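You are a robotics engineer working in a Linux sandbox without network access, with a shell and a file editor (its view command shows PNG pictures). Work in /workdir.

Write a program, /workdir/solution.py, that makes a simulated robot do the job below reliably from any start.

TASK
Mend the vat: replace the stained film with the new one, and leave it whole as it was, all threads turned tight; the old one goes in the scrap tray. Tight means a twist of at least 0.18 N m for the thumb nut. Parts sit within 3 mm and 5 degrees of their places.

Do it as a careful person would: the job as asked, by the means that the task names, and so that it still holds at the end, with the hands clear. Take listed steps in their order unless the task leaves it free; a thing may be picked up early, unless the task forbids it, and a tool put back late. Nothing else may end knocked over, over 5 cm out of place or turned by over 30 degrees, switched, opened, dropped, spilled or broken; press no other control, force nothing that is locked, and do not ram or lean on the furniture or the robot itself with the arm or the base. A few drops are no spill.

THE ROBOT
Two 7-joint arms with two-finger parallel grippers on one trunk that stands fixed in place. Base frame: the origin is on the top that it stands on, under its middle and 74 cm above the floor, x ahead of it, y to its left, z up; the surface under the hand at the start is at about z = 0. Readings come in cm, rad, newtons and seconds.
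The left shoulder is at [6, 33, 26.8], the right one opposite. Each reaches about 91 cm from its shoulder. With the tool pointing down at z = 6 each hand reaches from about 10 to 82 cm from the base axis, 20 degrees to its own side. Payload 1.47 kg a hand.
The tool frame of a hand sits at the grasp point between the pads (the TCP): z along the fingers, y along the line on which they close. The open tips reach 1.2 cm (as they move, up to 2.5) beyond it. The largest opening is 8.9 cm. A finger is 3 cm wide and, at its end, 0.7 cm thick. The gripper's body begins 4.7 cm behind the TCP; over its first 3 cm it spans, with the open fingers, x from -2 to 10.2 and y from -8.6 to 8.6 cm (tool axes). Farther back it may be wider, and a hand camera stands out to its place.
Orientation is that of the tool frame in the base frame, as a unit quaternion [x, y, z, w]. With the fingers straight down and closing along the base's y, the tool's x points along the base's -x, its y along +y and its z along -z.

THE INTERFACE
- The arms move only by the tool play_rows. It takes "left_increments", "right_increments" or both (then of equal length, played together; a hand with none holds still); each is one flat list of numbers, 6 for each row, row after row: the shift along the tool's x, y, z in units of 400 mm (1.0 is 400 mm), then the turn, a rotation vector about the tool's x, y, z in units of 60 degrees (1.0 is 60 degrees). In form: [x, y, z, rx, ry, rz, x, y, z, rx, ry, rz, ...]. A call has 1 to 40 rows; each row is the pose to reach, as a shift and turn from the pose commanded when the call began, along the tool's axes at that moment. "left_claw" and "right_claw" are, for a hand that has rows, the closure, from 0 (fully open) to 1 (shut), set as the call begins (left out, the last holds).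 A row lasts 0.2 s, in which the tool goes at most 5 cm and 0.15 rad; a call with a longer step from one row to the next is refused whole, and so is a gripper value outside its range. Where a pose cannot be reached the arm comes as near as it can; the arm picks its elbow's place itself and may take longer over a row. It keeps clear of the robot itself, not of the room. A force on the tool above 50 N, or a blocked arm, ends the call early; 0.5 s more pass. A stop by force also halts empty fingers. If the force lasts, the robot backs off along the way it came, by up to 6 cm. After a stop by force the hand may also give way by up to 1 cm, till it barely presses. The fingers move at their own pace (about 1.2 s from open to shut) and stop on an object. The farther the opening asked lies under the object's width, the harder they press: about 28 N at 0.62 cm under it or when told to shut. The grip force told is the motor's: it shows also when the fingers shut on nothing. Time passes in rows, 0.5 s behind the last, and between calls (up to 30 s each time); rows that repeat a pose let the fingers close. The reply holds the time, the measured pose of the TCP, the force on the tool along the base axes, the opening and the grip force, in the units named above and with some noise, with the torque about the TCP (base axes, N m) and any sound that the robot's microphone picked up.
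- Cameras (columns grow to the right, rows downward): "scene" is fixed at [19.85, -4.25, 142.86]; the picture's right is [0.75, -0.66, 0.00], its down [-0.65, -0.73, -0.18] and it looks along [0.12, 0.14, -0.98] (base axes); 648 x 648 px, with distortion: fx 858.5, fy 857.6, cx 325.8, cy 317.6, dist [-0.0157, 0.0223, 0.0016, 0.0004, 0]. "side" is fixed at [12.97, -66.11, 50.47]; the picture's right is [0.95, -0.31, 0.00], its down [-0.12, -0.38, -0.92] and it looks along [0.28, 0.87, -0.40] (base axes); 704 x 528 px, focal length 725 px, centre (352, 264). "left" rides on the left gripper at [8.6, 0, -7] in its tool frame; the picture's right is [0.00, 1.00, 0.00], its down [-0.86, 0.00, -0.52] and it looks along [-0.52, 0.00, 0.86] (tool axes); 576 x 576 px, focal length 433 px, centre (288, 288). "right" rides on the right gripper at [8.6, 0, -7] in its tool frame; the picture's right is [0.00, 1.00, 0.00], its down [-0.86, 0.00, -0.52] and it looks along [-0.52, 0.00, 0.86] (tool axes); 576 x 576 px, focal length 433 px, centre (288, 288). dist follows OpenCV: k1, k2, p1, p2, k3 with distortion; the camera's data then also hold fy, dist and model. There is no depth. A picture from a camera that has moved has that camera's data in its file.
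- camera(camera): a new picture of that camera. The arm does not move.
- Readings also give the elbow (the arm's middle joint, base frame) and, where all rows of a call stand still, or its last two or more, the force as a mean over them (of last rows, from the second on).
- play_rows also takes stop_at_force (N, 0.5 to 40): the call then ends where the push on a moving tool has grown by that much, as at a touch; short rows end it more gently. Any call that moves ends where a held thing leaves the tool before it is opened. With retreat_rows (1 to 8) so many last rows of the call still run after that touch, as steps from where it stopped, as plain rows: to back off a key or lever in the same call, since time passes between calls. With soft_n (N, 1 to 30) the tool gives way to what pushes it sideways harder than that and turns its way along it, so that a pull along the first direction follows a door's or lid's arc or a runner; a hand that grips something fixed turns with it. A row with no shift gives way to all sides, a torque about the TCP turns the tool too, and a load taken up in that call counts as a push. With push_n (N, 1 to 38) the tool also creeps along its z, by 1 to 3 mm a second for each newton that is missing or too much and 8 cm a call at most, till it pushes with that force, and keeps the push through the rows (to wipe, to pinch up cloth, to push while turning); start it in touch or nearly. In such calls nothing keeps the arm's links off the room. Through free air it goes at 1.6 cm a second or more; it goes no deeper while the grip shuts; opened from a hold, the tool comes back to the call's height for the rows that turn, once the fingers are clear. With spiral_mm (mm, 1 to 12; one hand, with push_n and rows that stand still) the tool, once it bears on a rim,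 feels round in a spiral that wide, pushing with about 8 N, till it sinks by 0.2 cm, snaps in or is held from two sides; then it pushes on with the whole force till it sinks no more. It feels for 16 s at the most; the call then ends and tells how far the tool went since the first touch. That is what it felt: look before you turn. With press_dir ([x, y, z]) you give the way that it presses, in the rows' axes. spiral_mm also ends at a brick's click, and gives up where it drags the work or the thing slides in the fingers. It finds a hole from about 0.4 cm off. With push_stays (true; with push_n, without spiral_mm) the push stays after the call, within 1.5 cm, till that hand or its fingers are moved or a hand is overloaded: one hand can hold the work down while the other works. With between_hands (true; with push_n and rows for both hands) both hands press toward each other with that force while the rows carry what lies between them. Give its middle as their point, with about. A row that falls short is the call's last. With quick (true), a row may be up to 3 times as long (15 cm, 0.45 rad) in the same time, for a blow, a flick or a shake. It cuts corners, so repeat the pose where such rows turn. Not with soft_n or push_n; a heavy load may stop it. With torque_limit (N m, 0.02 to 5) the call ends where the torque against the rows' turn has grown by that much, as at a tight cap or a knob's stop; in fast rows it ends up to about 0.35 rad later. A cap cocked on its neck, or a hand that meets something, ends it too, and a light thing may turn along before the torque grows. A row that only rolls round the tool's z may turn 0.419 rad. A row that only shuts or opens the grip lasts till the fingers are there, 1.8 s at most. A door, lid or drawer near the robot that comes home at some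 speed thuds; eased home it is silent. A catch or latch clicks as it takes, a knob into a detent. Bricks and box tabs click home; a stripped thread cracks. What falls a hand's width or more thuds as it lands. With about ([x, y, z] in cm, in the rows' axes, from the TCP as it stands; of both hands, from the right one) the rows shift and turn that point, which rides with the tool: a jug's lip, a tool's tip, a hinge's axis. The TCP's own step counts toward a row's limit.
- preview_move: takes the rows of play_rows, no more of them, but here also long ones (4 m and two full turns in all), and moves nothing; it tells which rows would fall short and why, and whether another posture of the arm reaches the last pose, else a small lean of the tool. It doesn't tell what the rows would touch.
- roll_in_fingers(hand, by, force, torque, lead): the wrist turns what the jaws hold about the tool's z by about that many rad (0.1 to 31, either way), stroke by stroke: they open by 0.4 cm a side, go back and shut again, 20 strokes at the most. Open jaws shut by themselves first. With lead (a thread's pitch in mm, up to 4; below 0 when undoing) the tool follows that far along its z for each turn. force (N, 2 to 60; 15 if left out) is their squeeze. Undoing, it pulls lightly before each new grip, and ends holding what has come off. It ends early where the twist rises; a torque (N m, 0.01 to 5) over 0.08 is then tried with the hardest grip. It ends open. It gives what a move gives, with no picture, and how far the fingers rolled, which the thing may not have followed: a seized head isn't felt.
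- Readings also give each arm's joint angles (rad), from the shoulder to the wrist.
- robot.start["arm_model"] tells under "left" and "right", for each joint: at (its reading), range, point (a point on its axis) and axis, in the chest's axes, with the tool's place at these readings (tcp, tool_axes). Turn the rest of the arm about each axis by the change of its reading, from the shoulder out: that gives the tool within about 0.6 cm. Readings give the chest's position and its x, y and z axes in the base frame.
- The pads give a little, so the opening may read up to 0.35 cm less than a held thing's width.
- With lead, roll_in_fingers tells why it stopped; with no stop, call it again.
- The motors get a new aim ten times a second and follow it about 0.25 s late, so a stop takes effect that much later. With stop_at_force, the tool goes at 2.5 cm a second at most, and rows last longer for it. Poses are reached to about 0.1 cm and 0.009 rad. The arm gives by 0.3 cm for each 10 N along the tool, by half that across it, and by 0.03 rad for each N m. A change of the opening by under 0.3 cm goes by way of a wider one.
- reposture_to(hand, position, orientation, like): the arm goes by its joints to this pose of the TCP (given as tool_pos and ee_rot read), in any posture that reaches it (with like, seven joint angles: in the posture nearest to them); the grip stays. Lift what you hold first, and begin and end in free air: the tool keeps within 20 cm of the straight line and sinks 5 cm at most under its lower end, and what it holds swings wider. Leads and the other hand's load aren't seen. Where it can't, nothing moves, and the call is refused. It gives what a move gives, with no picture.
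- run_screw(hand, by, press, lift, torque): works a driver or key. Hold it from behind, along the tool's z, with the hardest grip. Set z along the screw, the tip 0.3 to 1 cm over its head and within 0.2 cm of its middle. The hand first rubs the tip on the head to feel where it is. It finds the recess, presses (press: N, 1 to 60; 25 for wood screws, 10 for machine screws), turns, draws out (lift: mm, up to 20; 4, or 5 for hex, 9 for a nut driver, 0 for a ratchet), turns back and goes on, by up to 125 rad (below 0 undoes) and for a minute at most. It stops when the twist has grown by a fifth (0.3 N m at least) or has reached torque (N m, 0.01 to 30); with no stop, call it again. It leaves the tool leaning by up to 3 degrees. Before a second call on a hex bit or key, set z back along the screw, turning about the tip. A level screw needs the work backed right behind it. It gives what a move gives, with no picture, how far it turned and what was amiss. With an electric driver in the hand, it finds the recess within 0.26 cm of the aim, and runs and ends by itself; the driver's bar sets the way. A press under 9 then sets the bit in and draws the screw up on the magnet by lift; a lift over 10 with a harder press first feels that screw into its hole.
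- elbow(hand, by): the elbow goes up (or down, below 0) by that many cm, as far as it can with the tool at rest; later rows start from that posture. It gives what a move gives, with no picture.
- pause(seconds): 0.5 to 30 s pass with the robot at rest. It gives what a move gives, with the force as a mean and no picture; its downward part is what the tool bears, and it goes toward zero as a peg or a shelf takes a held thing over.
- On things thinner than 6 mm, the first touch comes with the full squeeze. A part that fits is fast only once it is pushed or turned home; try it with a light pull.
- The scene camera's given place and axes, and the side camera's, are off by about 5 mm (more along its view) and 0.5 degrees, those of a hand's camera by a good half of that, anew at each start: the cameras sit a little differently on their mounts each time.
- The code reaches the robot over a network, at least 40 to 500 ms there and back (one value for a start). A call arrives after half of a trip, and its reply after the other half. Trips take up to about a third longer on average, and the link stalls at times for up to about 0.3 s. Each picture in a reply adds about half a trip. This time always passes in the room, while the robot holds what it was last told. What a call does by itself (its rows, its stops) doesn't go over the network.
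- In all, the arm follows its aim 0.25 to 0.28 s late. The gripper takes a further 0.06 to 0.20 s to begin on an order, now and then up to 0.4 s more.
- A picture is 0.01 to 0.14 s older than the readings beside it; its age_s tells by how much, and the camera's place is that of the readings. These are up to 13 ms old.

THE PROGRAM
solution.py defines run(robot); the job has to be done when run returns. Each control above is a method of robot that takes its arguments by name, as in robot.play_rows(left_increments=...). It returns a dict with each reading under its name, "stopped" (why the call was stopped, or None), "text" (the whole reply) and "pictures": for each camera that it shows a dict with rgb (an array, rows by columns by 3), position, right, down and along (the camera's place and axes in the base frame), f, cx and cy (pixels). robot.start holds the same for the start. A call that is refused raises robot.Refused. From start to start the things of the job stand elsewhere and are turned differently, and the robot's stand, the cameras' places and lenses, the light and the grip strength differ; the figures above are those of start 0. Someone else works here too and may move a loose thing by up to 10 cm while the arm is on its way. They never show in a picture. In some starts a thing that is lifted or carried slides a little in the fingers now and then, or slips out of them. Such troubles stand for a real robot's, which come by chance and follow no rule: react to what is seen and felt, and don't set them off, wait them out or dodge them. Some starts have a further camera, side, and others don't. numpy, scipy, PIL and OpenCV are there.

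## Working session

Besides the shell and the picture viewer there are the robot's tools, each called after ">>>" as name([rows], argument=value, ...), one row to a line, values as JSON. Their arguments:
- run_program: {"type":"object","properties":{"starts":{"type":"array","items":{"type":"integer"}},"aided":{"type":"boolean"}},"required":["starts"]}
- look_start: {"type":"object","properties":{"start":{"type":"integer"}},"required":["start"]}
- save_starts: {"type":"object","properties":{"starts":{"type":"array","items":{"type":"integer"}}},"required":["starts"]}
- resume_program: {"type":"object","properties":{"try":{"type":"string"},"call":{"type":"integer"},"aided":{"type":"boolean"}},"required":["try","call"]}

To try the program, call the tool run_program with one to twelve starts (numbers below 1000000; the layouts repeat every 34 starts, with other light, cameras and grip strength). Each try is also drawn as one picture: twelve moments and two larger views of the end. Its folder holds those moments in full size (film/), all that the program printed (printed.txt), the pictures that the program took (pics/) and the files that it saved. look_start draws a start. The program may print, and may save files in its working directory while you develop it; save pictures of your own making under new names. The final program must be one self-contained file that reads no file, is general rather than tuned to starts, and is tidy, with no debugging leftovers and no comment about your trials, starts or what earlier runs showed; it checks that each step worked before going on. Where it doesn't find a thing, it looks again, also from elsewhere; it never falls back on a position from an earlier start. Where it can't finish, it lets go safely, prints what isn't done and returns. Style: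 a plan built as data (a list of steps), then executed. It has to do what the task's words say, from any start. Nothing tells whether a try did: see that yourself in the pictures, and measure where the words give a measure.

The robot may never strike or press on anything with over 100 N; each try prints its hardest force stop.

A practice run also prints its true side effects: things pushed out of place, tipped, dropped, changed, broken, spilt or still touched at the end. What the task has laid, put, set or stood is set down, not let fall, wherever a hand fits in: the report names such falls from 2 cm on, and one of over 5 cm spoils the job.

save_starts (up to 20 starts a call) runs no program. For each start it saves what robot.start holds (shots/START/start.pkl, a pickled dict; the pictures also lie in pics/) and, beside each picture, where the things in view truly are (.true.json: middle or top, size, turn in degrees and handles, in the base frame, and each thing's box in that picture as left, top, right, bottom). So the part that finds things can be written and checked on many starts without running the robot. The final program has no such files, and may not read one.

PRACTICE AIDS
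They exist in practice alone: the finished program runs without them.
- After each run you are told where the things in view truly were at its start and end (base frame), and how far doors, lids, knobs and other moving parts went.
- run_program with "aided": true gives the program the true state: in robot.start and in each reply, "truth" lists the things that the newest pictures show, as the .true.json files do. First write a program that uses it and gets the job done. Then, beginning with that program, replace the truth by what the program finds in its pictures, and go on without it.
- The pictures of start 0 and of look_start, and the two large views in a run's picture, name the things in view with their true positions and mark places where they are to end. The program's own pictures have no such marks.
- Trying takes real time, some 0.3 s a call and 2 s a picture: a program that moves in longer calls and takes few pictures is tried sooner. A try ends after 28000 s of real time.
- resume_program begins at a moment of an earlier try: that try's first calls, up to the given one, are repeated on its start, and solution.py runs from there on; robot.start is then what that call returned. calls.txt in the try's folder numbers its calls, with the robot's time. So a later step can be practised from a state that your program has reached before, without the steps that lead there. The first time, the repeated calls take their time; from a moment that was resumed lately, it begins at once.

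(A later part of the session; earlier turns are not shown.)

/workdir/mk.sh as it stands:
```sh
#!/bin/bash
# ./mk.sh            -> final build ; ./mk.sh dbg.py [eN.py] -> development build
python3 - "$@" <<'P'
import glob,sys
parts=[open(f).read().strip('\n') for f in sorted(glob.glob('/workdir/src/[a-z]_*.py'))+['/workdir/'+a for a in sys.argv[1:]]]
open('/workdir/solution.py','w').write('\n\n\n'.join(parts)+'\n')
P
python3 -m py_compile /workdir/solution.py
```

```bash
cd /workdir && cat src/g_job.py
```

```text
# ---------------------------------------------------------------- the job

SURE, LIKELY = 0.75, 0.5
SURVEY = (("right", -34), ("left", 34), ("left", 11), ("right", -11))
WIDER_SURVEY = (("right", -50), ("left", 50))
ROUGH = np.array([3, 3, 0.3, 1e-4, 1e-4, 0.3])
CALIBRATION = ((-2.1, 27, 0.2), (-1.05, 22, 0.55), (0.0, 34, 0.3), (1.05, 27, 0.0), (2.1, 25, 0.3))
HELD_FRAME = np.array([0.5, 0.03, 0.3, 0.02, 0.1, 0.005])
HELD_NUT = np.array([0.2, 0.03, 0.02, 0.003, 0.02, 1e-4])
LOOK_HEIGHT = 9.0
THREAD_TURNS, FINAL_TWIST = 6.0, 0.36
NUDGES = [(0, 0), (0, 0), (0.07, 0), (-0.07, 0), (0, 0.07), (0, -0.07)]


def note(*words):
    pass


class Job:
    def __init__(self, robot):
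        self.robot = robot
        readings = dict(robot.start)
        self.hands = {name: Hand(robot, readings, name) for name in ("right", "left")}
        self.room = Room([hand.base for hand in self.hands.values()])
        self.active = None
        self.booked = {}
        self.missing = []

    # ---- looking

    def survey_view(self, name, y):
        hand = self.hands[name]
        travel(hand, self.room, viewpoint((26, y, 0), 0, 48, 0.1), opening=0.5)
        return hand.look()

    def survey(self):
        """Finds the vat, the new film and the tray, and maps the bare table."""
        views = []
        for name, y in SURVEY:
            if abs(y) < 20:
                self.switch_to(self.hands[name])
            views.append(self.survey_view(name, y))
        for unit in ("foot", "new film", "tray"):
            if not self.spot(views, unit):
                views += self.more_views()
                if not self.spot(views, unit):
                    raise Trouble(f"the {unit} is nowhere to be seen")
        self.room.read_floor(views)

    def more_views(self):
        views = []
        for name, y in WIDER_SURVEY:
            self.switch_to(self.hands[name])
            views.append(self.survey_view(name, y))
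        return views

    def spot(self, views, unit):
        """Looks for a thing all over these pictures, taken from afar."""
        shape = self.room.shape(unit)
        fit = search(views, shape, [0], self.room.solids(without=self.room.members(unit)), ROUGH)
        note("spot", unit, fit)
        if fit is None or merit(fit, shape) < LIKELY:
            return False
        self.room.note(unit, at_height(fit.pose, 0))
        return True

    def switch_to(self, hand):
        """Puts the other hand out of the way."""
        if self.active not in (None, hand):
            self.rest(self.active)
        self.active = hand

    def rest(self, hand):
        side = np.sign(hand.base[1])
        travel(hand, self.room, pointing_down((22, 52 * side, 30), side))

    def engage(self, hand):
        self.switch_to(hand)
        if hand.mount is None:
            self.calibrate(hand)

    def calibrate(self, hand):
        """Finds how the hand's camera sits on its mount by looking at the vat from several sides."""
        room, views, poses = self.room, [], []
        shape, solids = room.shape("foot"), room.solids(without=room.pile)
        hull, heights = hand_hull(NUT_OPENING), room.heights(SIDE_MARGIN)
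        for wrist, distance, pitch in CALIBRATION[::1 if hand.last_joint < 0 else -1]:
            middle = apply(room.poses["foot"], (0, 0, 2))
            away = bearing(middle - hand.base)
            stances = [viewpoint(middle, away + wrist * k, distance + more, lean)
                       for k in (1, 0.85, 0.7) for more in (0, 5) for lean in (pitch, 0.55, 0.2, 0.0)]
            costs = [strain(hand, room, T, hull, heights) + i for i, T in enumerate(stances)]
            if min(costs) == np.inf:
                continue
            travel(hand, room, stances[np.argmin(costs)], opening=NUT_OPENING)
            view = hand.look()
            fit = search([view], shape, [0], solids, ROUGH)
            note("calibrate", fit)
            if fit is None or merit(fit, shape) < 0.4:
                continue
            if poses and np.linalg.norm(fit.pose[:2, 3] - poses[-1][:2, 3]) > 2:
                views, poses = [], []
            room.note("foot", at_height(fit.pose, 0))
            views.append(view)
            poses.append(at_height(room.poses["foot"], fit.pose[2, 3]))
        if len(views) < 3:
            self.missing.append("foot")
            raise Trouble("the vat did not show from enough sides")
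        mount, T = fit_mount(views, shape, poses)
        matches = [judge([view], shape, T, solids).matched for view in views]
        note("mount", hand.name, mount[:3, 3], turn_of(mount), T, matches)
        if min(matches) < 0.6:
            raise Trouble("the views of the vat do not agree")
        hand.mount = mount
        room.note("foot", at_height(T, 0))

    def hiding(self, hand, unit):
        """All that may hide a thing from the hand's camera."""
        solids = self.room.solids(without=self.room.members(unit))
        return solids + ([(hand.pose @ hand.grip, SHAPES[hand.load].boxes)] if hand.load else [])

    def sight(self, hand, view, unit):
        """Brings the pose of a thing up to date from a picture and tells whether it showed."""
        shape, solids, known = self.room.shape(unit), self.hiding(hand, unit), self.room.poses[unit]
        fits = [fit_shape([view], shape, known, solids)]
        if merit(fits[0], shape) < SURE:
            fits.append(search([view], shape, [known[2, 3]], solids))
        fit = max(filter(None, fits), key=lambda fit: merit(fit, shape))
        note("sight", unit, fit, len(fits))
        if merit(fit, shape) < LIKELY:
            return False
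        self.room.note(unit, fit.pose)
        return True

    def confirm(self, hand, unit, view=None):
        """Makes sure that a thing is where it was last seen, give or take a little."""
        before = self.room.poses[unit]
        if not self.sight(hand, view or hand.look(), unit):
            self.missing.append(unit)
            raise Trouble(f"the {unit} is not where it was")
        step = step_between(before, self.room.poses[unit])
        if np.linalg.norm(step[:3]) > 2 or (unit not in NUTS and abs(step[5]) > 0.1):
            raise Trouble(f"the {unit} has moved")

    def find(self, unit):
        """Looks for a thing from above, first near its last place and then all over the table."""
        room = self.room
        place = at_height(room.poses[unit], 0)[:3, 3]
        hull, heights = hand_hull(WIDEST), room.heights(SIDE_MARGIN)
        for distance, wrists in ((36, (0, 0.6, -0.6)), (40, (1.5, 2.0)), (40, (-1.5, -2.0))):
            stances = [(hand, viewpoint(place, bearing(place - hand.base) + wrist, distance, pitch))
                       for hand in self.hands.values() for wrist in wrists for pitch in (0.45, 0.25, 0.05)]
            costs = [strain(hand, room, T, hull, heights) + self.effort(hand) for hand, T in stances]
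            if min(costs) < np.inf:
                hand, tool = stances[np.argmin(costs)]
                self.switch_to(hand)
                travel(hand, room, tool, opening=WIDEST)
                if self.sight(hand, hand.look(), unit):
                    return
        for name, y in SURVEY + WIDER_SURVEY:
            self.switch_to(self.hands[name])
            if self.spot([self.survey_view(name, y)], unit):
                return
        raise Trouble(f"the {unit} is nowhere to be seen")

    def check_load(self, hand):
        """Looks at how the thing lies in the fingers, and returns the picture."""
        name, shape = hand.load, SHAPES[hand.load]
        if hand.opening > held_width(name) - 0.45:
            view = hand.look()
            tool, spread = hand.pose, HELD_NUT if name in NUTS else HELD_FRAME
            fit = fit_shape([view], shape, tool @ hand.grip, (), spread, axes=tool[:3, :3])
            note("held", name, fit, step_between(hand.grip, inverse(tool) @ fit.pose))
            if merit(fit, shape) > 0.4:
                hand.grip = inverse(tool) @ fit.pose
                return view
            raise Trouble(f"the {name} does not lie in the fingers as it should")
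        self.lose(hand)
        raise Trouble(f"the {name} has left the fingers")

    def lose(self, hand):
        name = hand.load
        self.room.poses[name] = at_height(levelled(hand.pose @ hand.grip), 0)
        self.missing.append(name)
        hand.load = None

    # ---- choosing

    def effort(self, hand):
        """The cost of bringing this hand to work."""
        return 15 * (hand is not self.active) + 25 * (hand.mount is None)

    def best_target(self, hand, name, grip, targets, heights):
        """The least strain at which the hand can put the thing down with this grip, and the target for it."""
        hull = hand_hull(open_width(name))
        tools = [target @ inverse(grip) for target in targets]
        costs = [strain(hand, self.room, tool, hull, heights) + abs(hand.wrist(tool)) for tool in tools]
        return min(costs), targets[np.argmin(costs)]

    def best_grasp(self, name, targets):
        """The cost, the hand and the grasp that suit both the thing's place and one of the targets."""
        room, hull = self.room, hand_hull(open_width(name))
        heights = room.heights(0.4, without=room.members(room.unit(name)))
        at_targets = room.heights(0.4, without=[*room.pile, name])
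        options = []
        for hand, grasp in itertools.product(self.hands.values(), grasps(name)):
            tool = room.pose(name) @ grasp
            cost = strain(hand, room, tool, hull, heights) + abs(hand.wrist(tool)) + self.effort(hand)
            if cost < np.inf:
                cost += self.best_target(hand, name, inverse(grasp), targets, at_targets)[0]
            options.append((cost, hand, grasp))
        return min(options, key=lambda option: option[0])

    def book(self, names, booked):
        """Places on the table for all these things, or None if there is no room for them."""
        if not names:
            return booked
        name, room = names[0], self.room
        spots = list(itertools.islice(free_spots(room, name, room.pose(name)[:3, 3], booked), 25))
        costs = [self.best_grasp(name, like_poses(name, spot)[::2 if name in NUTS else 1])[0] + 0.5 * i
                 for i, spot in enumerate(spots)]
        for i in np.argsort(costs)[:8]:
            rest = self.book(names[1:], {**booked, name: spots[i]}) if costs[i] < np.inf else None
            if rest:
                return rest
        return None

    def parking_place(self, name):
        """The place booked for the thing; all places are booked anew if it is no longer free."""
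        spot = self.booked.get(name)
        if spot is not None:
            spare = self.room.spare_room({}, without=[name])
            if on_floor(spare, apply(spot, SHAPES[name].hull)).min() > 1.5:
                return spot
        waiting = [other for other in ("wall", "seal", *NUTS) if other in self.room.pile and other != name]
        order = sorted([name, *waiting], key=lambda other: other in NUTS)
        self.booked = self.book(order, {}) or self.book([name], {}) or {}
        note("booked", self.booked)
        if name not in self.booked:
            raise Trouble(f"there is no room on the table for the {name}")
        return self.booked[name]

    # ---- handling

    def descend(self, hand, goal):
        if hand.feel(goal, 4.0, stride=0.5):
            raise Trouble(f"the {hand.name} hand met something on its way down")

    def reach_for(self, hand, name, grasp):
        """Puts the open fingers round the thing, after a look at it from above."""
        self.engage(hand)
        room = self.room
        travel(hand, room, raised(room.pose(name) @ grasp, LOOK_HEIGHT), opening=open_width(name))
        self.confirm(hand, room.unit(name))
        tool = room.pose(name) @ grasp
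        hand.move(raised(tool, LOOK_HEIGHT - 3))
        self.descend(hand, tool)
        hand.settle(tool, 0.07)

    def take_hold(self, hand, name):
        hand.set_opening(max(0.0, held_width(name) - 1.0))
        if abs(hand.opening - held_width(name)) > 0.4:
            raise Trouble(f"the fingers did not close on the {name}")

    def lift(self, hand, name, resting):
        """Lifts the gripped thing from the pose `resting`, off the studs if it is on them."""
        top = STUD_TOP + TOP_MARGIN + 0.3 if name in self.room.pile else resting[2, 3] + 2.0
        grip = inverse(hand.pose) @ resting
        if hand.feel(raised(hand.pose, top - resting[2, 3]), 9.0, stride=0.5):
            hand.move(resting @ inverse(grip), stride=0.5)
            raise Trouble(f"the {name} does not come free")
        hand.load, hand.grip = name, grip
        self.room.take(name)
        self.check_load(hand)

    def fetch(self, name, targets):
        """Picks the thing up, unless it is held already; returns the hand and the target that suits its grip."""
        hand = self.active
        if hand.load is None:
            if name in NUTS and name in self.room.pile:
                hand = self.unscrew(name)
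            else:
                cost, hand, grasp = self.best_grasp(name, targets)
                if cost == np.inf:
                    raise Trouble(f"no hand can take the {name} to its place")
                self.reach_for(hand, name, grasp)
                self.take_hold(hand, name)
                self.lift(hand, name, self.room.pose(name))
        heights = self.room.heights(0.4, without=self.room.pile)
        cost, target = self.best_target(hand, name, hand.grip, targets, heights)
        if cost == np.inf:
            raise Trouble(f"the {hand.name} hand cannot take the {name} to its place")
        return hand, target

    def carry(self, hand, target, height):
        """Brings the load over the target, to this height, and returns a picture from there."""
        try:
            travel(hand, self.room, at_height(target, height) @ inverse(hand.grip))
        except Trouble:
            self.check_load(hand)
            raise
        return self.check_load(hand)

    def let_go(self, hand):
        hand.set_opening(open_width(hand.load))
        hand.load = None
        hand.move(raised(hand.pose, LOOK_HEIGHT))

    def set_down(self, hand, target):
        """Lowers the load, which hangs over the target, until it touches, and lets go."""
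        name, tool = hand.load, target @ inverse(hand.grip)
        self.descend(hand, raised(tool, 0.7))
        if not hand.feel(raised(tool, -0.8), 2.0, stride=0.12):
            raise Trouble(f"the {name} met nothing to stand on")
        self.room.poses[name] = at_height(levelled(hand.pose @ hand.grip), target[2, 3])
        self.let_go(hand)
        self.confirm(hand, name)

    def aim_at_seat(self, hand, view, target):
        """The seat nearest to the target, from the foot's own edges in the picture."""
        room, name = self.room, hand.load
        offset = inverse(room.poses["foot"]) @ target
        self.confirm(hand, "foot", view)
        solids = self.hiding(hand, "foot") + [(room.seat(part), SHAPES[part].boxes) for part in room.pile[1:]]
        fit = fit_shape([view], SHAPES["foot"], room.poses["foot"], solids, reaches=(3, 2, 2, 2))
        note("foot alone", fit, step_between(room.poses["foot"], fit.pose))
        if fit.matched > 0.5 and fit.seen > 60:
            room.note("foot", fit.pose)
        return room.poses["foot"] @ offset

    def slip_over_studs(self, hand, target):
        """Brings the load's holes over the studs' ends and returns the pose of its seat."""
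        for attempt, (x, y) in enumerate(NUDGES):
            view = self.carry(hand, target, STUD_TOP + 1.6)
            target = self.aim_at_seat(hand, view, target)
            tool = at_height(target @ pose((x, y, 0)), STUD_TOP) @ inverse(hand.grip)
            hand.settle(raised(tool, 0.35), 0.03, lever=0 if hand.load in NUTS else 10)
            met = hand.feel(raised(tool, -0.5), 2.5, stride=0.1)
            note("insert", attempt, met, step_between(tool, hand.pose))
            if not met or hand.pose[2, 3] < tool[2, 3] - 0.35:
                return target
            hand.move(raised(hand.pose, 1.6))
        raise Trouble(f"the {hand.load} does not go over the studs")

    # ---- nuts

    def best_sweep(self, name):
        """The hand that can turn the nut with the fewest strokes, and the ends of its wrist's sweep."""
        room = self.room
        position = apply(room.seat(name), grasps(name)[0][:3, 3])
        heights, options = room.heights(0.8, without=room.pile), []
        for hand in self.hands.values():
            low, high = free_sweep(hand, room, position, heights)
            tool = pointing_down(position, bearing(position - hand.base) + (low + high) / 2)
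            cost = strain(hand, room, tool, hand_hull(NUT_OPENING), heights) + self.effort(hand)
            options.append((cost + 100 / (high - low + 1e-3) if high - low > 0.6 else np.inf, hand, (low, high)))
        cost, hand, sweep = min(options, key=lambda option: option[0])
        note("sweep", name, cost, hand.name, sweep)
        if cost == np.inf:
            raise Trouble(f"no hand can turn the {name}")
        return hand, sweep

    def nut_pose(self, hand, name, wrist):
        """The nut in its seat, turned so that its first grasp has the wrist at this angle."""
        seat = self.room.seat(name)[:3, 3]
        return flat(*seat, bearing(seat - hand.base) + wrist)

    def turn_left(self, hand, sweep, way):
        """How far the hand can still turn clockwise (way 1) or back (way -1)."""
        wrist = hand.wrist(hand.pose, hand.last_joint)
        return max(0.0, min(way * (wrist - sweep[way < 0]), 2.9 + way * hand.last_joint))

    def wind_back(self, hand, sweep, way):
        """Opens the fingers and goes to where a stroke this way begins, if there is much to gain."""
        angle = self.turn_left(hand, sweep, -way)
        if angle > self.turn_left(hand, sweep, way) and hand.roll(-way * angle, NUT_OPENING):
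            raise Trouble("the hand was stopped while it turned back")

    def stroke(self, hand, sweep, way, most=np.inf, **options):
        """Turns the nut as far as the wrist allows; returns the angle and whether the stroke was stopped."""
        self.wind_back(hand, sweep, way)
        angle, before = min(most, self.turn_left(hand, sweep, way)), hand.wrist(hand.pose, hand.last_joint)
        stopped = hand.roll(way * max(angle, 0.05), 2 * KNOB_RADIUS - 0.9, THREAD_PITCH, **options)
        if abs(hand.opening - 2 * KNOB_RADIUS) > 0.4:
            raise Trouble("the fingers are not on the nut")
        return way * (before - hand.wrist(hand.pose, hand.last_joint)), stopped

    def unscrew(self, name):
        """Turns the nut off its stud and lifts it; returns the hand that holds it."""
        hand, sweep = self.best_sweep(name)
        self.engage(hand)
        wrist = float(np.clip(-1.0, sweep[0] + 0.1, sweep[1] - 0.1))
        self.reach_for(hand, name, inverse(self.room.seat(name)) @ self.nut_pose(hand, name, wrist) @ grasps(name)[0])
        turned, needed = 0.0, 2 * np.pi * (THREAD_TURNS + 0.4)
        for _ in range(100):
            angle, stopped = self.stroke(hand, sweep, -1, most=needed - turned + 0.3)
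            turned += angle
            if stopped or turned > 2 * np.pi * (THREAD_TURNS + 4):
                break
            if turned >= needed:
                start = hand.pose
                if not hand.feel(raised(start, 0.5), 3.0, stride=0.1):
                    self.lift(hand, name, hand.pose @ inverse(grasps(name)[0]))
                    return hand
                hand.move(start)
                needed += 2 * np.pi * 0.7
        raise Trouble(f"the {name} does not come off its stud")

    def run_down(self, hand, sweep):
        """Turns the nut, which sits on the start of its thread, until it is nearly home."""
        turned, free = 0.0, 2 * np.pi * (THREAD_TURNS - 1)
        for _ in range(100):
            options = {"torque_limit": 0.15} if turned > free - 0.3 else {}
            angle, stopped = self.stroke(hand, sweep, 1, most=np.inf if options else free - turned, **options)
            turned += angle
            if stopped or turned > 2 * np.pi * (THREAD_TURNS + 2):
                return

    def tighten(self, hand, name, sweep):
        for _ in range(12):
            self.wind_back(hand, sweep, 1)
            stopped = hand.call("roll_in_fingers", hand=hand.name, by=min(2.0, self.turn_left(hand, sweep, 1)),
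                                force=20, torque=FINAL_TWIST, lead=10 * THREAD_PITCH)
            if stopped and "twist" in stopped:
                return
        raise Trouble(f"the {name} does not get tight")

    # ---- the steps of the plan

    def put_aside(self, name):
        """Sets the part down on a bare place of the table."""
        if name in self.room.poses:
            return
        spot = self.parking_place(name)
        hand, target = self.fetch(name, like_poses(name, spot))
        self.carry(hand, target, CARRY_HEIGHT)
        self.set_down(hand, target)

    def scrap(self, name):
        """Lays the part in the tray."""
        room = self.room
        targets = [T for y in (1, -1) for T in like_poses(name, room.poses["tray"] @ pose((0, y, TRAY_FLOOR)))]
        hand, target = self.fetch(name, targets)
        offset = inverse(room.poses["tray"]) @ target
        self.confirm(hand, "tray", self.carry(hand, target, CARRY_HEIGHT + 0.5))
        target = room.poses["tray"] @ offset
        self.carry(hand, target, CARRY_HEIGHT)
        self.set_down(hand, target)

    def stack(self, name):
        """Puts the frame over the studs, onto the pile."""
        room = self.room
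        if name not in room.pile:
            hand, target = self.fetch(name, like_poses(name, room.seat(name))[:2 if "film" in name else 1])
            target = self.slip_over_studs(hand, target)
            tool = target @ inverse(hand.grip)
            if not hand.feel(raised(tool, 0.6), 6.0, stride=0.4):
                hand.feel(raised(tool, -0.5), 3.0, stride=0.12)
            note("seated", step_between(tool, hand.pose))
            if hand.pose[2, 3] > tool[2, 3] + 0.3:
                raise Trouble(f"the {name} sticks on the studs")
            room.add_to_pile(name)
            self.let_go(hand)
        self.confirm(self.active, "foot")

    def screw_on(self, name):
        """Puts the nut on its stud and turns it tight."""
        hand, sweep = self.best_sweep(name)
        wrists = np.linspace(max(sweep[0] + 0.1, -1.5), min(sweep[1] - 0.1, 2.0), 5)
        self.engage(hand)
        hand, target = self.fetch(name, [self.nut_pose(hand, name, wrist) for wrist in wrists])
        target = self.slip_over_studs(hand, target)
        hand.feel(raised(hand.pose, -0.8), 3.0, stride=0.1)
        note("on thread", hand.pose @ hand.grip)
        self.room.add_to_pile(name)
        hand.load = None
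        self.run_down(hand, sweep)
        self.tighten(hand, name, sweep)
        hand.set_opening(NUT_OPENING)
        hand.move(raised(hand.pose, LOOK_HEIGHT))
        self.confirm(hand, "foot")

    def stand_clear(self):
        self.rest(self.active)

    def recover(self):
        """Gets the hand into free air after a step has failed, and finds what has gone missing."""
        hand = self.active
        if hand is not None and hand.load is None:
            hand.set_opening(min(max(hand.opening + 1.3, FRAME_OPENING), WIDEST))
            hand.move(at_height(hand.pose, max(hand.pose[2, 3], 14)), stride=1.0)
        while self.missing:
            self.find(self.missing[0])
            self.missing.pop(0)


PLAN = [
    ("look over the table", Job.survey, ()),
    ("take off the first nut", Job.put_aside, ("first nut",)),
    ("take off the second nut", Job.put_aside, ("second nut",)),
    ("take off the wall", Job.put_aside, ("wall",)),
    ("take off the seal", Job.put_aside, ("seal",)),
    ("lay the stained film in the scrap tray", Job.scrap, ("stained film",)),
    ("put on the new film", Job.stack, ("new film",)),
    ("put on the seal", Job.stack, ("seal",)),
    ("put on the wall", Job.stack, ("wall",)),
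    ("screw the first nut tight", Job.screw_on, ("first nut",)),
    ("screw the second nut tight", Job.screw_on, ("second nut",)),
    ("take the hands away", Job.stand_clear, ()),
]
ATTEMPTS = 4


def run(robot):
    job = Job(robot)
    for index, (title, step, arguments) in enumerate(PLAN):
        note("STEP", title)
        for attempt in range(ATTEMPTS):
            try:
                if attempt:
                    job.recover()
                step(job, *arguments)
                break
            except Trouble as trouble:
                print(f"{title}: {trouble}")
                note("TROUBLE", trouble)
        else:
            print("Not done: " + "; ".join(title for title, _, _ in PLAN[index:]))
            return
    print("The vat is mended.")
```

```bash
cd /workdir && cat fake.py dev.py mont.py summ.py; nproc
```

```text
"""dry run of the planning with a kinematic fake robot and an oracle in place of vision"""
from dev import *
import summ,time
class Fake:
    class Refused(Exception): pass
    def __init__(s,start):
        s.start=start; s.t=0; s.r={k:v for k,v in start.items() if k!='pictures'}
        s.T={n:toolpose(start[n+'_tool_pos'],start[n+'_ee_rot']) for n in('left','right')}
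    def play_rows(s,**a):
        n='left' if 'left_increments' in a else 'right'
        rows=np.array(a[n+'_increments']).reshape(-1,6)*ROW_UNITS; assert len(rows)<=40
        prev=np.eye(4); base=np.array([6,33 if n=='left' else -33,0]); sense=1 if n=='left' else -1
        J=list(s.r[n+'_joint angles'])
        for r in rows:
            P=pose(r[:3],r[3:]); d=inverse(prev)@P; tv=turn_of(d)
            assert np.linalg.norm(d[:3,3])<=5 and (np.linalg.norm(tv)<=0.15 or (np.linalg.norm(tv[:2])<1e-6 and abs(tv[2])<0.419)),d
            prev=P; T=s.T[n]@P; w=side_of(T)-bearing(T[:3,3]-base); J[6]=J[6]+wrap(sense*w-J[6]); assert abs(J[6])<3.05
            s.t+=0.2
        s.T[n]=T; s.t+=0.7
        s.r[n+'_joint angles']=J; s.r[n+'_tool_pos']=list(T[:3,3]); s.r[n+'_ee_rot']=list(Rotation.from_matrix(T[:3,:3]).as_quat()); s.r['stopped']=None
        if n+'_claw' in a:
            op=8.9*(1-a[n+'_claw']); s.r[n+'_opening']=2.6 if 1.5<op<1.8 else 0.9 if op<0.1 else op
        if a.get('stop_at_force')==2.0 or 'torque_limit' in a: s.r['stopped']='touch'
        return s.r
    def roll_in_fingers(s,**a): s.r['stopped']='twist'; return s.r
def dry(d,sn,verbose=False):
    start=pickle.load(open(f'shots/{sn%34}/start.pkl','rb')); rob=Fake(start)
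    vs=[vw(d,n) for n in range(1,5 if glob.glob(d+'/04_*') else 4)]; tr=sum([v.truth for v in vs],[])
    job=Job(rob); log=[]
    for u in ('foot','new film','tray'): job.room.note(u,tpose(tr,u))
    job.room.read_floor(vs)
    Hand.look=lambda s:None; Job.sight=lambda *a:True; Job.check_load=lambda *a:None
    Job.calibrate=lambda s,h:setattr(h,'mount',1); Job.aim_at_seat=lambda s,h,v,t:t
    for name,y in SURVEY:
        if abs(y)<20: job.switch_to(job.hands[name])
        job.survey_view(name,y)
    out=''
    for title,step,args in PLAN[1:]:
        t0=rob.t; c0=time.time()
        try: step(job,*args)
        except Trouble as e: out+=' !!%s: %s'%(title,e); break
        out+=' %s%d/%.0f'%(job.active.name[0],rob.t-t0,time.time()-c0)
        if 'seal' in job.room.poses and 'new film' in job.room.poses: h=job.room.heights(0)
    print(sn,'%.0f'%rob.t,out)
    return h if 'h' in dir() else job.room.heights(0)
if __name__=='__main__':
    ims=[]
    for d in sys.argv[1:]:
        h=dry(d,int(d.split('start')[1]))
        im=np.dstack([np.clip(h*12,0,255),np.clip(h*40,0,255)*(h<8),(h>0)*120]).astype(np.uint8)[::-1,::-1]
        ims.append(cv2.resize(im,None,fx=1.5,fy=1.5,interpolation=cv2.INTER_NEAREST))
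    mont(ims,3,'v/a.jpg')
import glob,pickle,sys,os
for f in sorted(glob.glob('/workdir/src/[a-z]_*.py')): exec(compile(open(f).read(),f,'exec'))
from mont import mont,load
np.set_printoptions(precision=3,suppress=True,linewidth=200)
def toolpose(p,q): return pose(p,Rotation.from_quat(q).as_rotvec())
def vw(d,n,mount=None):
    o=load(d,n); v=View(o['pic'],mount,toolpose(o['p'],o['q']),o['op']); v.truth=o['truth']; return v
TN={'foot':'vat foot','seal':'seal frame','wall':'vat wall','new film':'new film','stained film':'stained film','tray':'scrap tray'}
def tpose(truth,name,k=0):
    t=[t for t in truth if t['name']==TN.get(name,'thumb nut') and 'centre' in t][k]
    return flat(t['centre'][0],t['centre'][1],t['foot_top_z'][0],np.radians(t['yaw']))
def desc(T): return '%.3f %.3f %.3f yaw %.2f tilt %.2f'%(*T[:3,3],np.degrees(yaw_of(T)),np.degrees(min(tilt_of(T),np.pi-tilt_of(T))))
def overlay(v,items,scale=1,crop=None):
    im=cv2.resize(v.rgb[:,:,::-1].copy(),None,fx=scale,fy=scale,interpolation=cv2.INTER_CUBIC)
    for shape,T,solids in items:
        p,n,o,s=v.match_edges(shape,T,solids,2)
        for q,oo,ss in zip(v.project(p),o,s):
            cv2.circle(im,tuple(np.round(((q+0.5)*scale-0.5)*16).astype(int)),12,(0,255,0) if ss>0 and abs(oo)<1.2 else (255,0,255),-1,cv2.LINE_AA,4)
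    return im
import pickle,cv2,numpy as np,glob,sys
def mont(ims,cols,out,s=1.0):
    ims=[cv2.resize(i,None,fx=s,fy=s,interpolation=cv2.INTER_AREA) if s!=1 else i for i in ims]
    while len(ims)%cols: ims.append(ims[0]*0)
    cv2.imwrite(out,np.vstack([np.hstack(ims[i:i+cols]) for i in range(0,len(ims),cols)]))
def load(d,n): return pickle.load(open(glob.glob(f'{d}/{int(n):02d}_*.pkl')[0],'rb'))
if __name__=='__main__':
    d=sys.argv[1]; ims=[]
    for n in sys.argv[4:]:
        im=load(d,n)['pic']['rgb'][:,:,::-1].copy(); cv2.putText(im,n,(5,25),0,0.8,(0,0,255),2); ims.append(im)
    mont(ims,int(sys.argv[2]),'v/a.jpg',float(sys.argv[3]))
import pickle,json,glob,numpy as np
def truth(s):
    th={}
    for f in glob.glob(f'shots/{s}/pics/*.true.json'):
        for t in json.load(open(f))['things']:
            if 'centre' in t: th[(t['name'],tuple(t['centre']))]=t
    return th
if __name__=='__main__':
  for s in range(40):
    st=pickle.load(open(f'shots/{s}/start.pkl','rb'))
    th=truth(s)
    d={n:t for (n,c),t in th.items()}
    f=lambda n: ('%5.1f %5.1f %4d'%(d[n]['centre'][0],d[n]['centre'][1],d[n]['yaw']) if n in d else ' '*16)
    print('%2d'%s,len(st['pictures']),'vat',f('vat foot'),'| new',f('new film'),'| tray',f('scrap tray'),'| leaf',f('vat leaflet'),'| L',np.round(st['left_tool_pos']),'R',np.round(st['right_tool_pos']), d['vat foot']['size'],d['vat wall']['size'])
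2
```

```bash
cd /workdir && ./mk.sh dbg.py && wc -l solution.py
```

```text
1487 solution.py
```

>>> run_program(starts=[32,1,4], aided=true)

```text
start 32: the program ran to its end; ended at 375 s after 154 calls; force stops 0; side effects: none; picture: runs/011_start32/film.png
truly, at the start (base frame, cm): vat foot middle [34.0, -8.3, 2.5], turned -82.0 degrees; new film middle [37.0, -33.1, 0.5], turned -16.0 degrees; seal frame middle [34.0, -8.3, 2.2], turned -82.0 degrees; vat wall middle [34.0, -8.3, 4.0], turned -82.0 degrees; thumb nut middle [32.7, 0.6, 5.3], turned -82.0 degrees; thumb nut middle [35.2, -17.2, 5.3], turned -82.0 degrees; stained film middle [34.0, -8.3, 1.4], turned -82.0 degrees; scrap tray top [34.6, 19.5, 0.4], turned 0.0 degrees; vat leaflet middle [60.9, -3.8, 13.3], turned -94.0 degrees; scrap tray middle [34.6, 19.5, 1.3], turned 0.0 degrees; radar scanner middle [39.4, -49.5, 0.8], turned -93.0 degrees
truly, at the end (base frame, cm): vat foot middle [33.9, -8.4, 2.5], turned -82.0 degrees; new film middle [37.0, -33.1, 0.5], turned -16.0 degrees; seal frame middle [36.2, 37.0, 0.5], turned 0.0 degrees; vat wall middle [13.0, -54.2, 1.3], turned 90.0 degrees; thumb nut middle [33.9, 7.0, 1.8], turned 125.0 degrees; thumb nut middle [41.0, -23.0, 1.8], turned 68.0 degrees; stained film middle [37.4, 14.1, 2.8], turned -91.0 degrees; scrap tray top [34.6, 19.5, 0.4], turned 0.0 degrees; scrap tray middle [34.6, 19.5, 1.3], turned 0.0 degrees; towing post middle [25.6, -50.5, 1.4], turned -86.0 degrees; bollard middle [25.6, -57.5, 1.0], turned -102.0 degrees; smoke stack middle [33.1, -57.5, 2.0], turned -81.0 degrees; life raft middle [33.1, -50.5, 1.1], turned -92.0 degrees; radar scanner middle [39.4, -49.5,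 0.8], turned -93.0 degrees; vent cap middle [28.3, 57.0, 1.3], turned -90.0 degrees; vat leaflet middle [60.9, -3.8, 13.3], turned -94.0 degrees
take off the first nut: the first nut is not where it was
take off the second nut: the second nut is not where it was
lay the stained film in the scrap tray: the tray has moved
lay the stained film in the scrap tray: the tray is not where it was
lay the stained film in the scrap tray: the stained film does not lie in the fingers as it should
lay the stained film in the scrap tray: the stained film does not lie in the fingers as it should
Not done: lay the stained film in the scrap tray; put on the new film; put on the seal; put on the wall; screw the first nut tight; screw the second nut tight; take the hands away

start 1: the program ran to its end; ended at 488 s after 198 calls; force stops 0; side effects: none; picture: runs/011_start1/film.png
truly, at the start (base frame, cm): vat foot middle [22.6, -10.2, 2.5], turned -124.0 degrees; new film middle [29.3, -40.0, 0.5], turned -4.0 degrees; seal frame middle [22.6, -10.2, 2.2], turned -124.0 degrees; vat wall middle [22.6, -10.2, 4.0], turned -124.0 degrees; thumb nut middle [27.7, -2.8, 5.3], turned -124.0 degrees; thumb nut middle [17.6, -17.6, 5.3], turned -124.0 degrees; stained film middle [22.6, -10.2, 1.4], turned -124.0 degrees; scrap tray top [34.6, 14.5, 0.4], turned 0.0 degrees; vat leaflet middle [53.1, -24.5, 13.3], turned -95.0 degrees; scrap tray middle [34.6, 14.5, 1.3], turned 0.0 degrees
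truly, at the end (base frame, cm): vat foot middle [22.7, -10.2, 2.5], turned -124.0 degrees; new film middle [23.1, -10.6, 4.1], turned 52.0 degrees; seal frame middle [10.9, -56.1, 0.5], turned 100.0 degrees; vat wall middle [36.1, -20.9, 1.3], turned -100.0 degrees; thumb nut middle [35.1, 1.0, 1.8], turned 74.0 degrees; thumb nut middle [18.1, 1.0, 1.8], turned 142.0 degrees; stained film middle [34.3, 15.7, 0.9], turned 180.0 degrees; scrap tray top [34.6, 14.5, 0.4], turned 0.0 degrees; scrap tray middle [34.6, 14.5, 1.3], turned 0.0 degrees; vent cap middle [28.3, 52.0, 1.3], turned -90.0 degrees; battery pack middle [18.8, 52.0, 1.1], turned -101.0 degrees; charcoal cartridge middle [36.8, 58.0, 2.9], turned -90.0 degrees; filter chassis middle [26.8, 73.0, 1.1], turned -90.0 degrees; vat leaflet middle [53.1, -24.5, 13.3], turned -95.0 degrees
take off the first nut: the first nut is not where it was
put on the new film: the foot is not where it was
put on the new film: the foot is nowhere to be seen
put on the new film: the new film has left the fingers
put on the new film: the new film is not where it was
Not done: put on the new film; put on the seal; put on the wall; screw the first nut tight; screw the second nut tight; take the hands away

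start 4: the program ran to its end; ended at 217 s after 77 calls; force stops 0; side effects: none; picture: runs/011_start4/film.png
truly, at the start (base frame, cm): vat foot middle [21.2, -10.2, 2.5], turned -113.0 degrees; new film middle [29.8, -30.2, 0.5], turned 10.0 degrees; seal frame middle [21.2, -10.2, 2.2], turned -113.0 degrees; vat wall middle [21.2, -10.2, 4.0], turned -113.0 degrees; thumb nut middle [24.7, -1.9, 5.3], turned -113.0 degrees; thumb nut middle [17.6, -18.5, 5.3], turned -113.0 degrees; stained film middle [21.2, -10.2, 1.4], turned -113.0 degrees; scrap tray top [24.6, 14.5, 0.4], turned 0.0 degrees; vat leaflet middle [53.3, -17.2, 13.3], turned -88.0 degrees; scrap tray middle [24.6, 14.5, 1.3], turned 0.0 degrees; radar scanner middle [29.4, -54.5, 0.8], turned -93.0 degrees
truly, at the end (base frame, cm): vat foot middle [21.1, -10.1, 2.5], turned -113.0 degrees; new film middle [29.8, -30.2, 0.5], turned 10.0 degrees; seal frame middle [21.1, -10.1, 2.3], turned -113.0 degrees; vat wall middle [21.1, -10.1, 4.0], turned -113.0 degrees; thumb nut middle [35.1, 0.1, 1.8], turned 80.0 degrees; thumb nut middle [17.7, -18.4, 5.3], turned -113.0 degrees; stained film middle [21.1, -10.1, 1.4], turned -113.0 degrees; scrap tray top [24.6, 14.5, 0.4], turned 0.0 degrees; life raft middle [23.1, -55.5, 1.1], turned -92.0 degrees; towing post middle [15.6, -55.5, 1.4], turned -86.0 degrees; smoke stack middle [23.1, -62.5, 2.0], turned -81.0 degrees; radar scanner middle [29.4, -54.5, 0.8], turned -93.0 degrees; bollard middle [15.6, -62.5, 1.0], turned -102.0 degrees; crane jib middle [29.7, -62.7, 1.2], turned -92.0 degrees; crane post middle [15.6, -69.5, 2.2], turned -101.0 degrees; anchor windlass middle [23.1, -69.5, 1.2], turned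 -89.0 degrees
take off the first nut: the first nut is not where it was
take off the second nut: the left hand did not arrive: it fell short
take off the second nut: the left hand did not arrive: it fell short
take off the second nut: the left hand did not arrive: it fell short
take off the second nut: the left hand did not arrive: it fell short
Not done: take off the second nut; take off the wall; take off the seal; lay the stained film in the scrap tray; put on the new film; put on the seal; put on the wall; screw the first nut tight; screw the second nut tight; take the hands away
```

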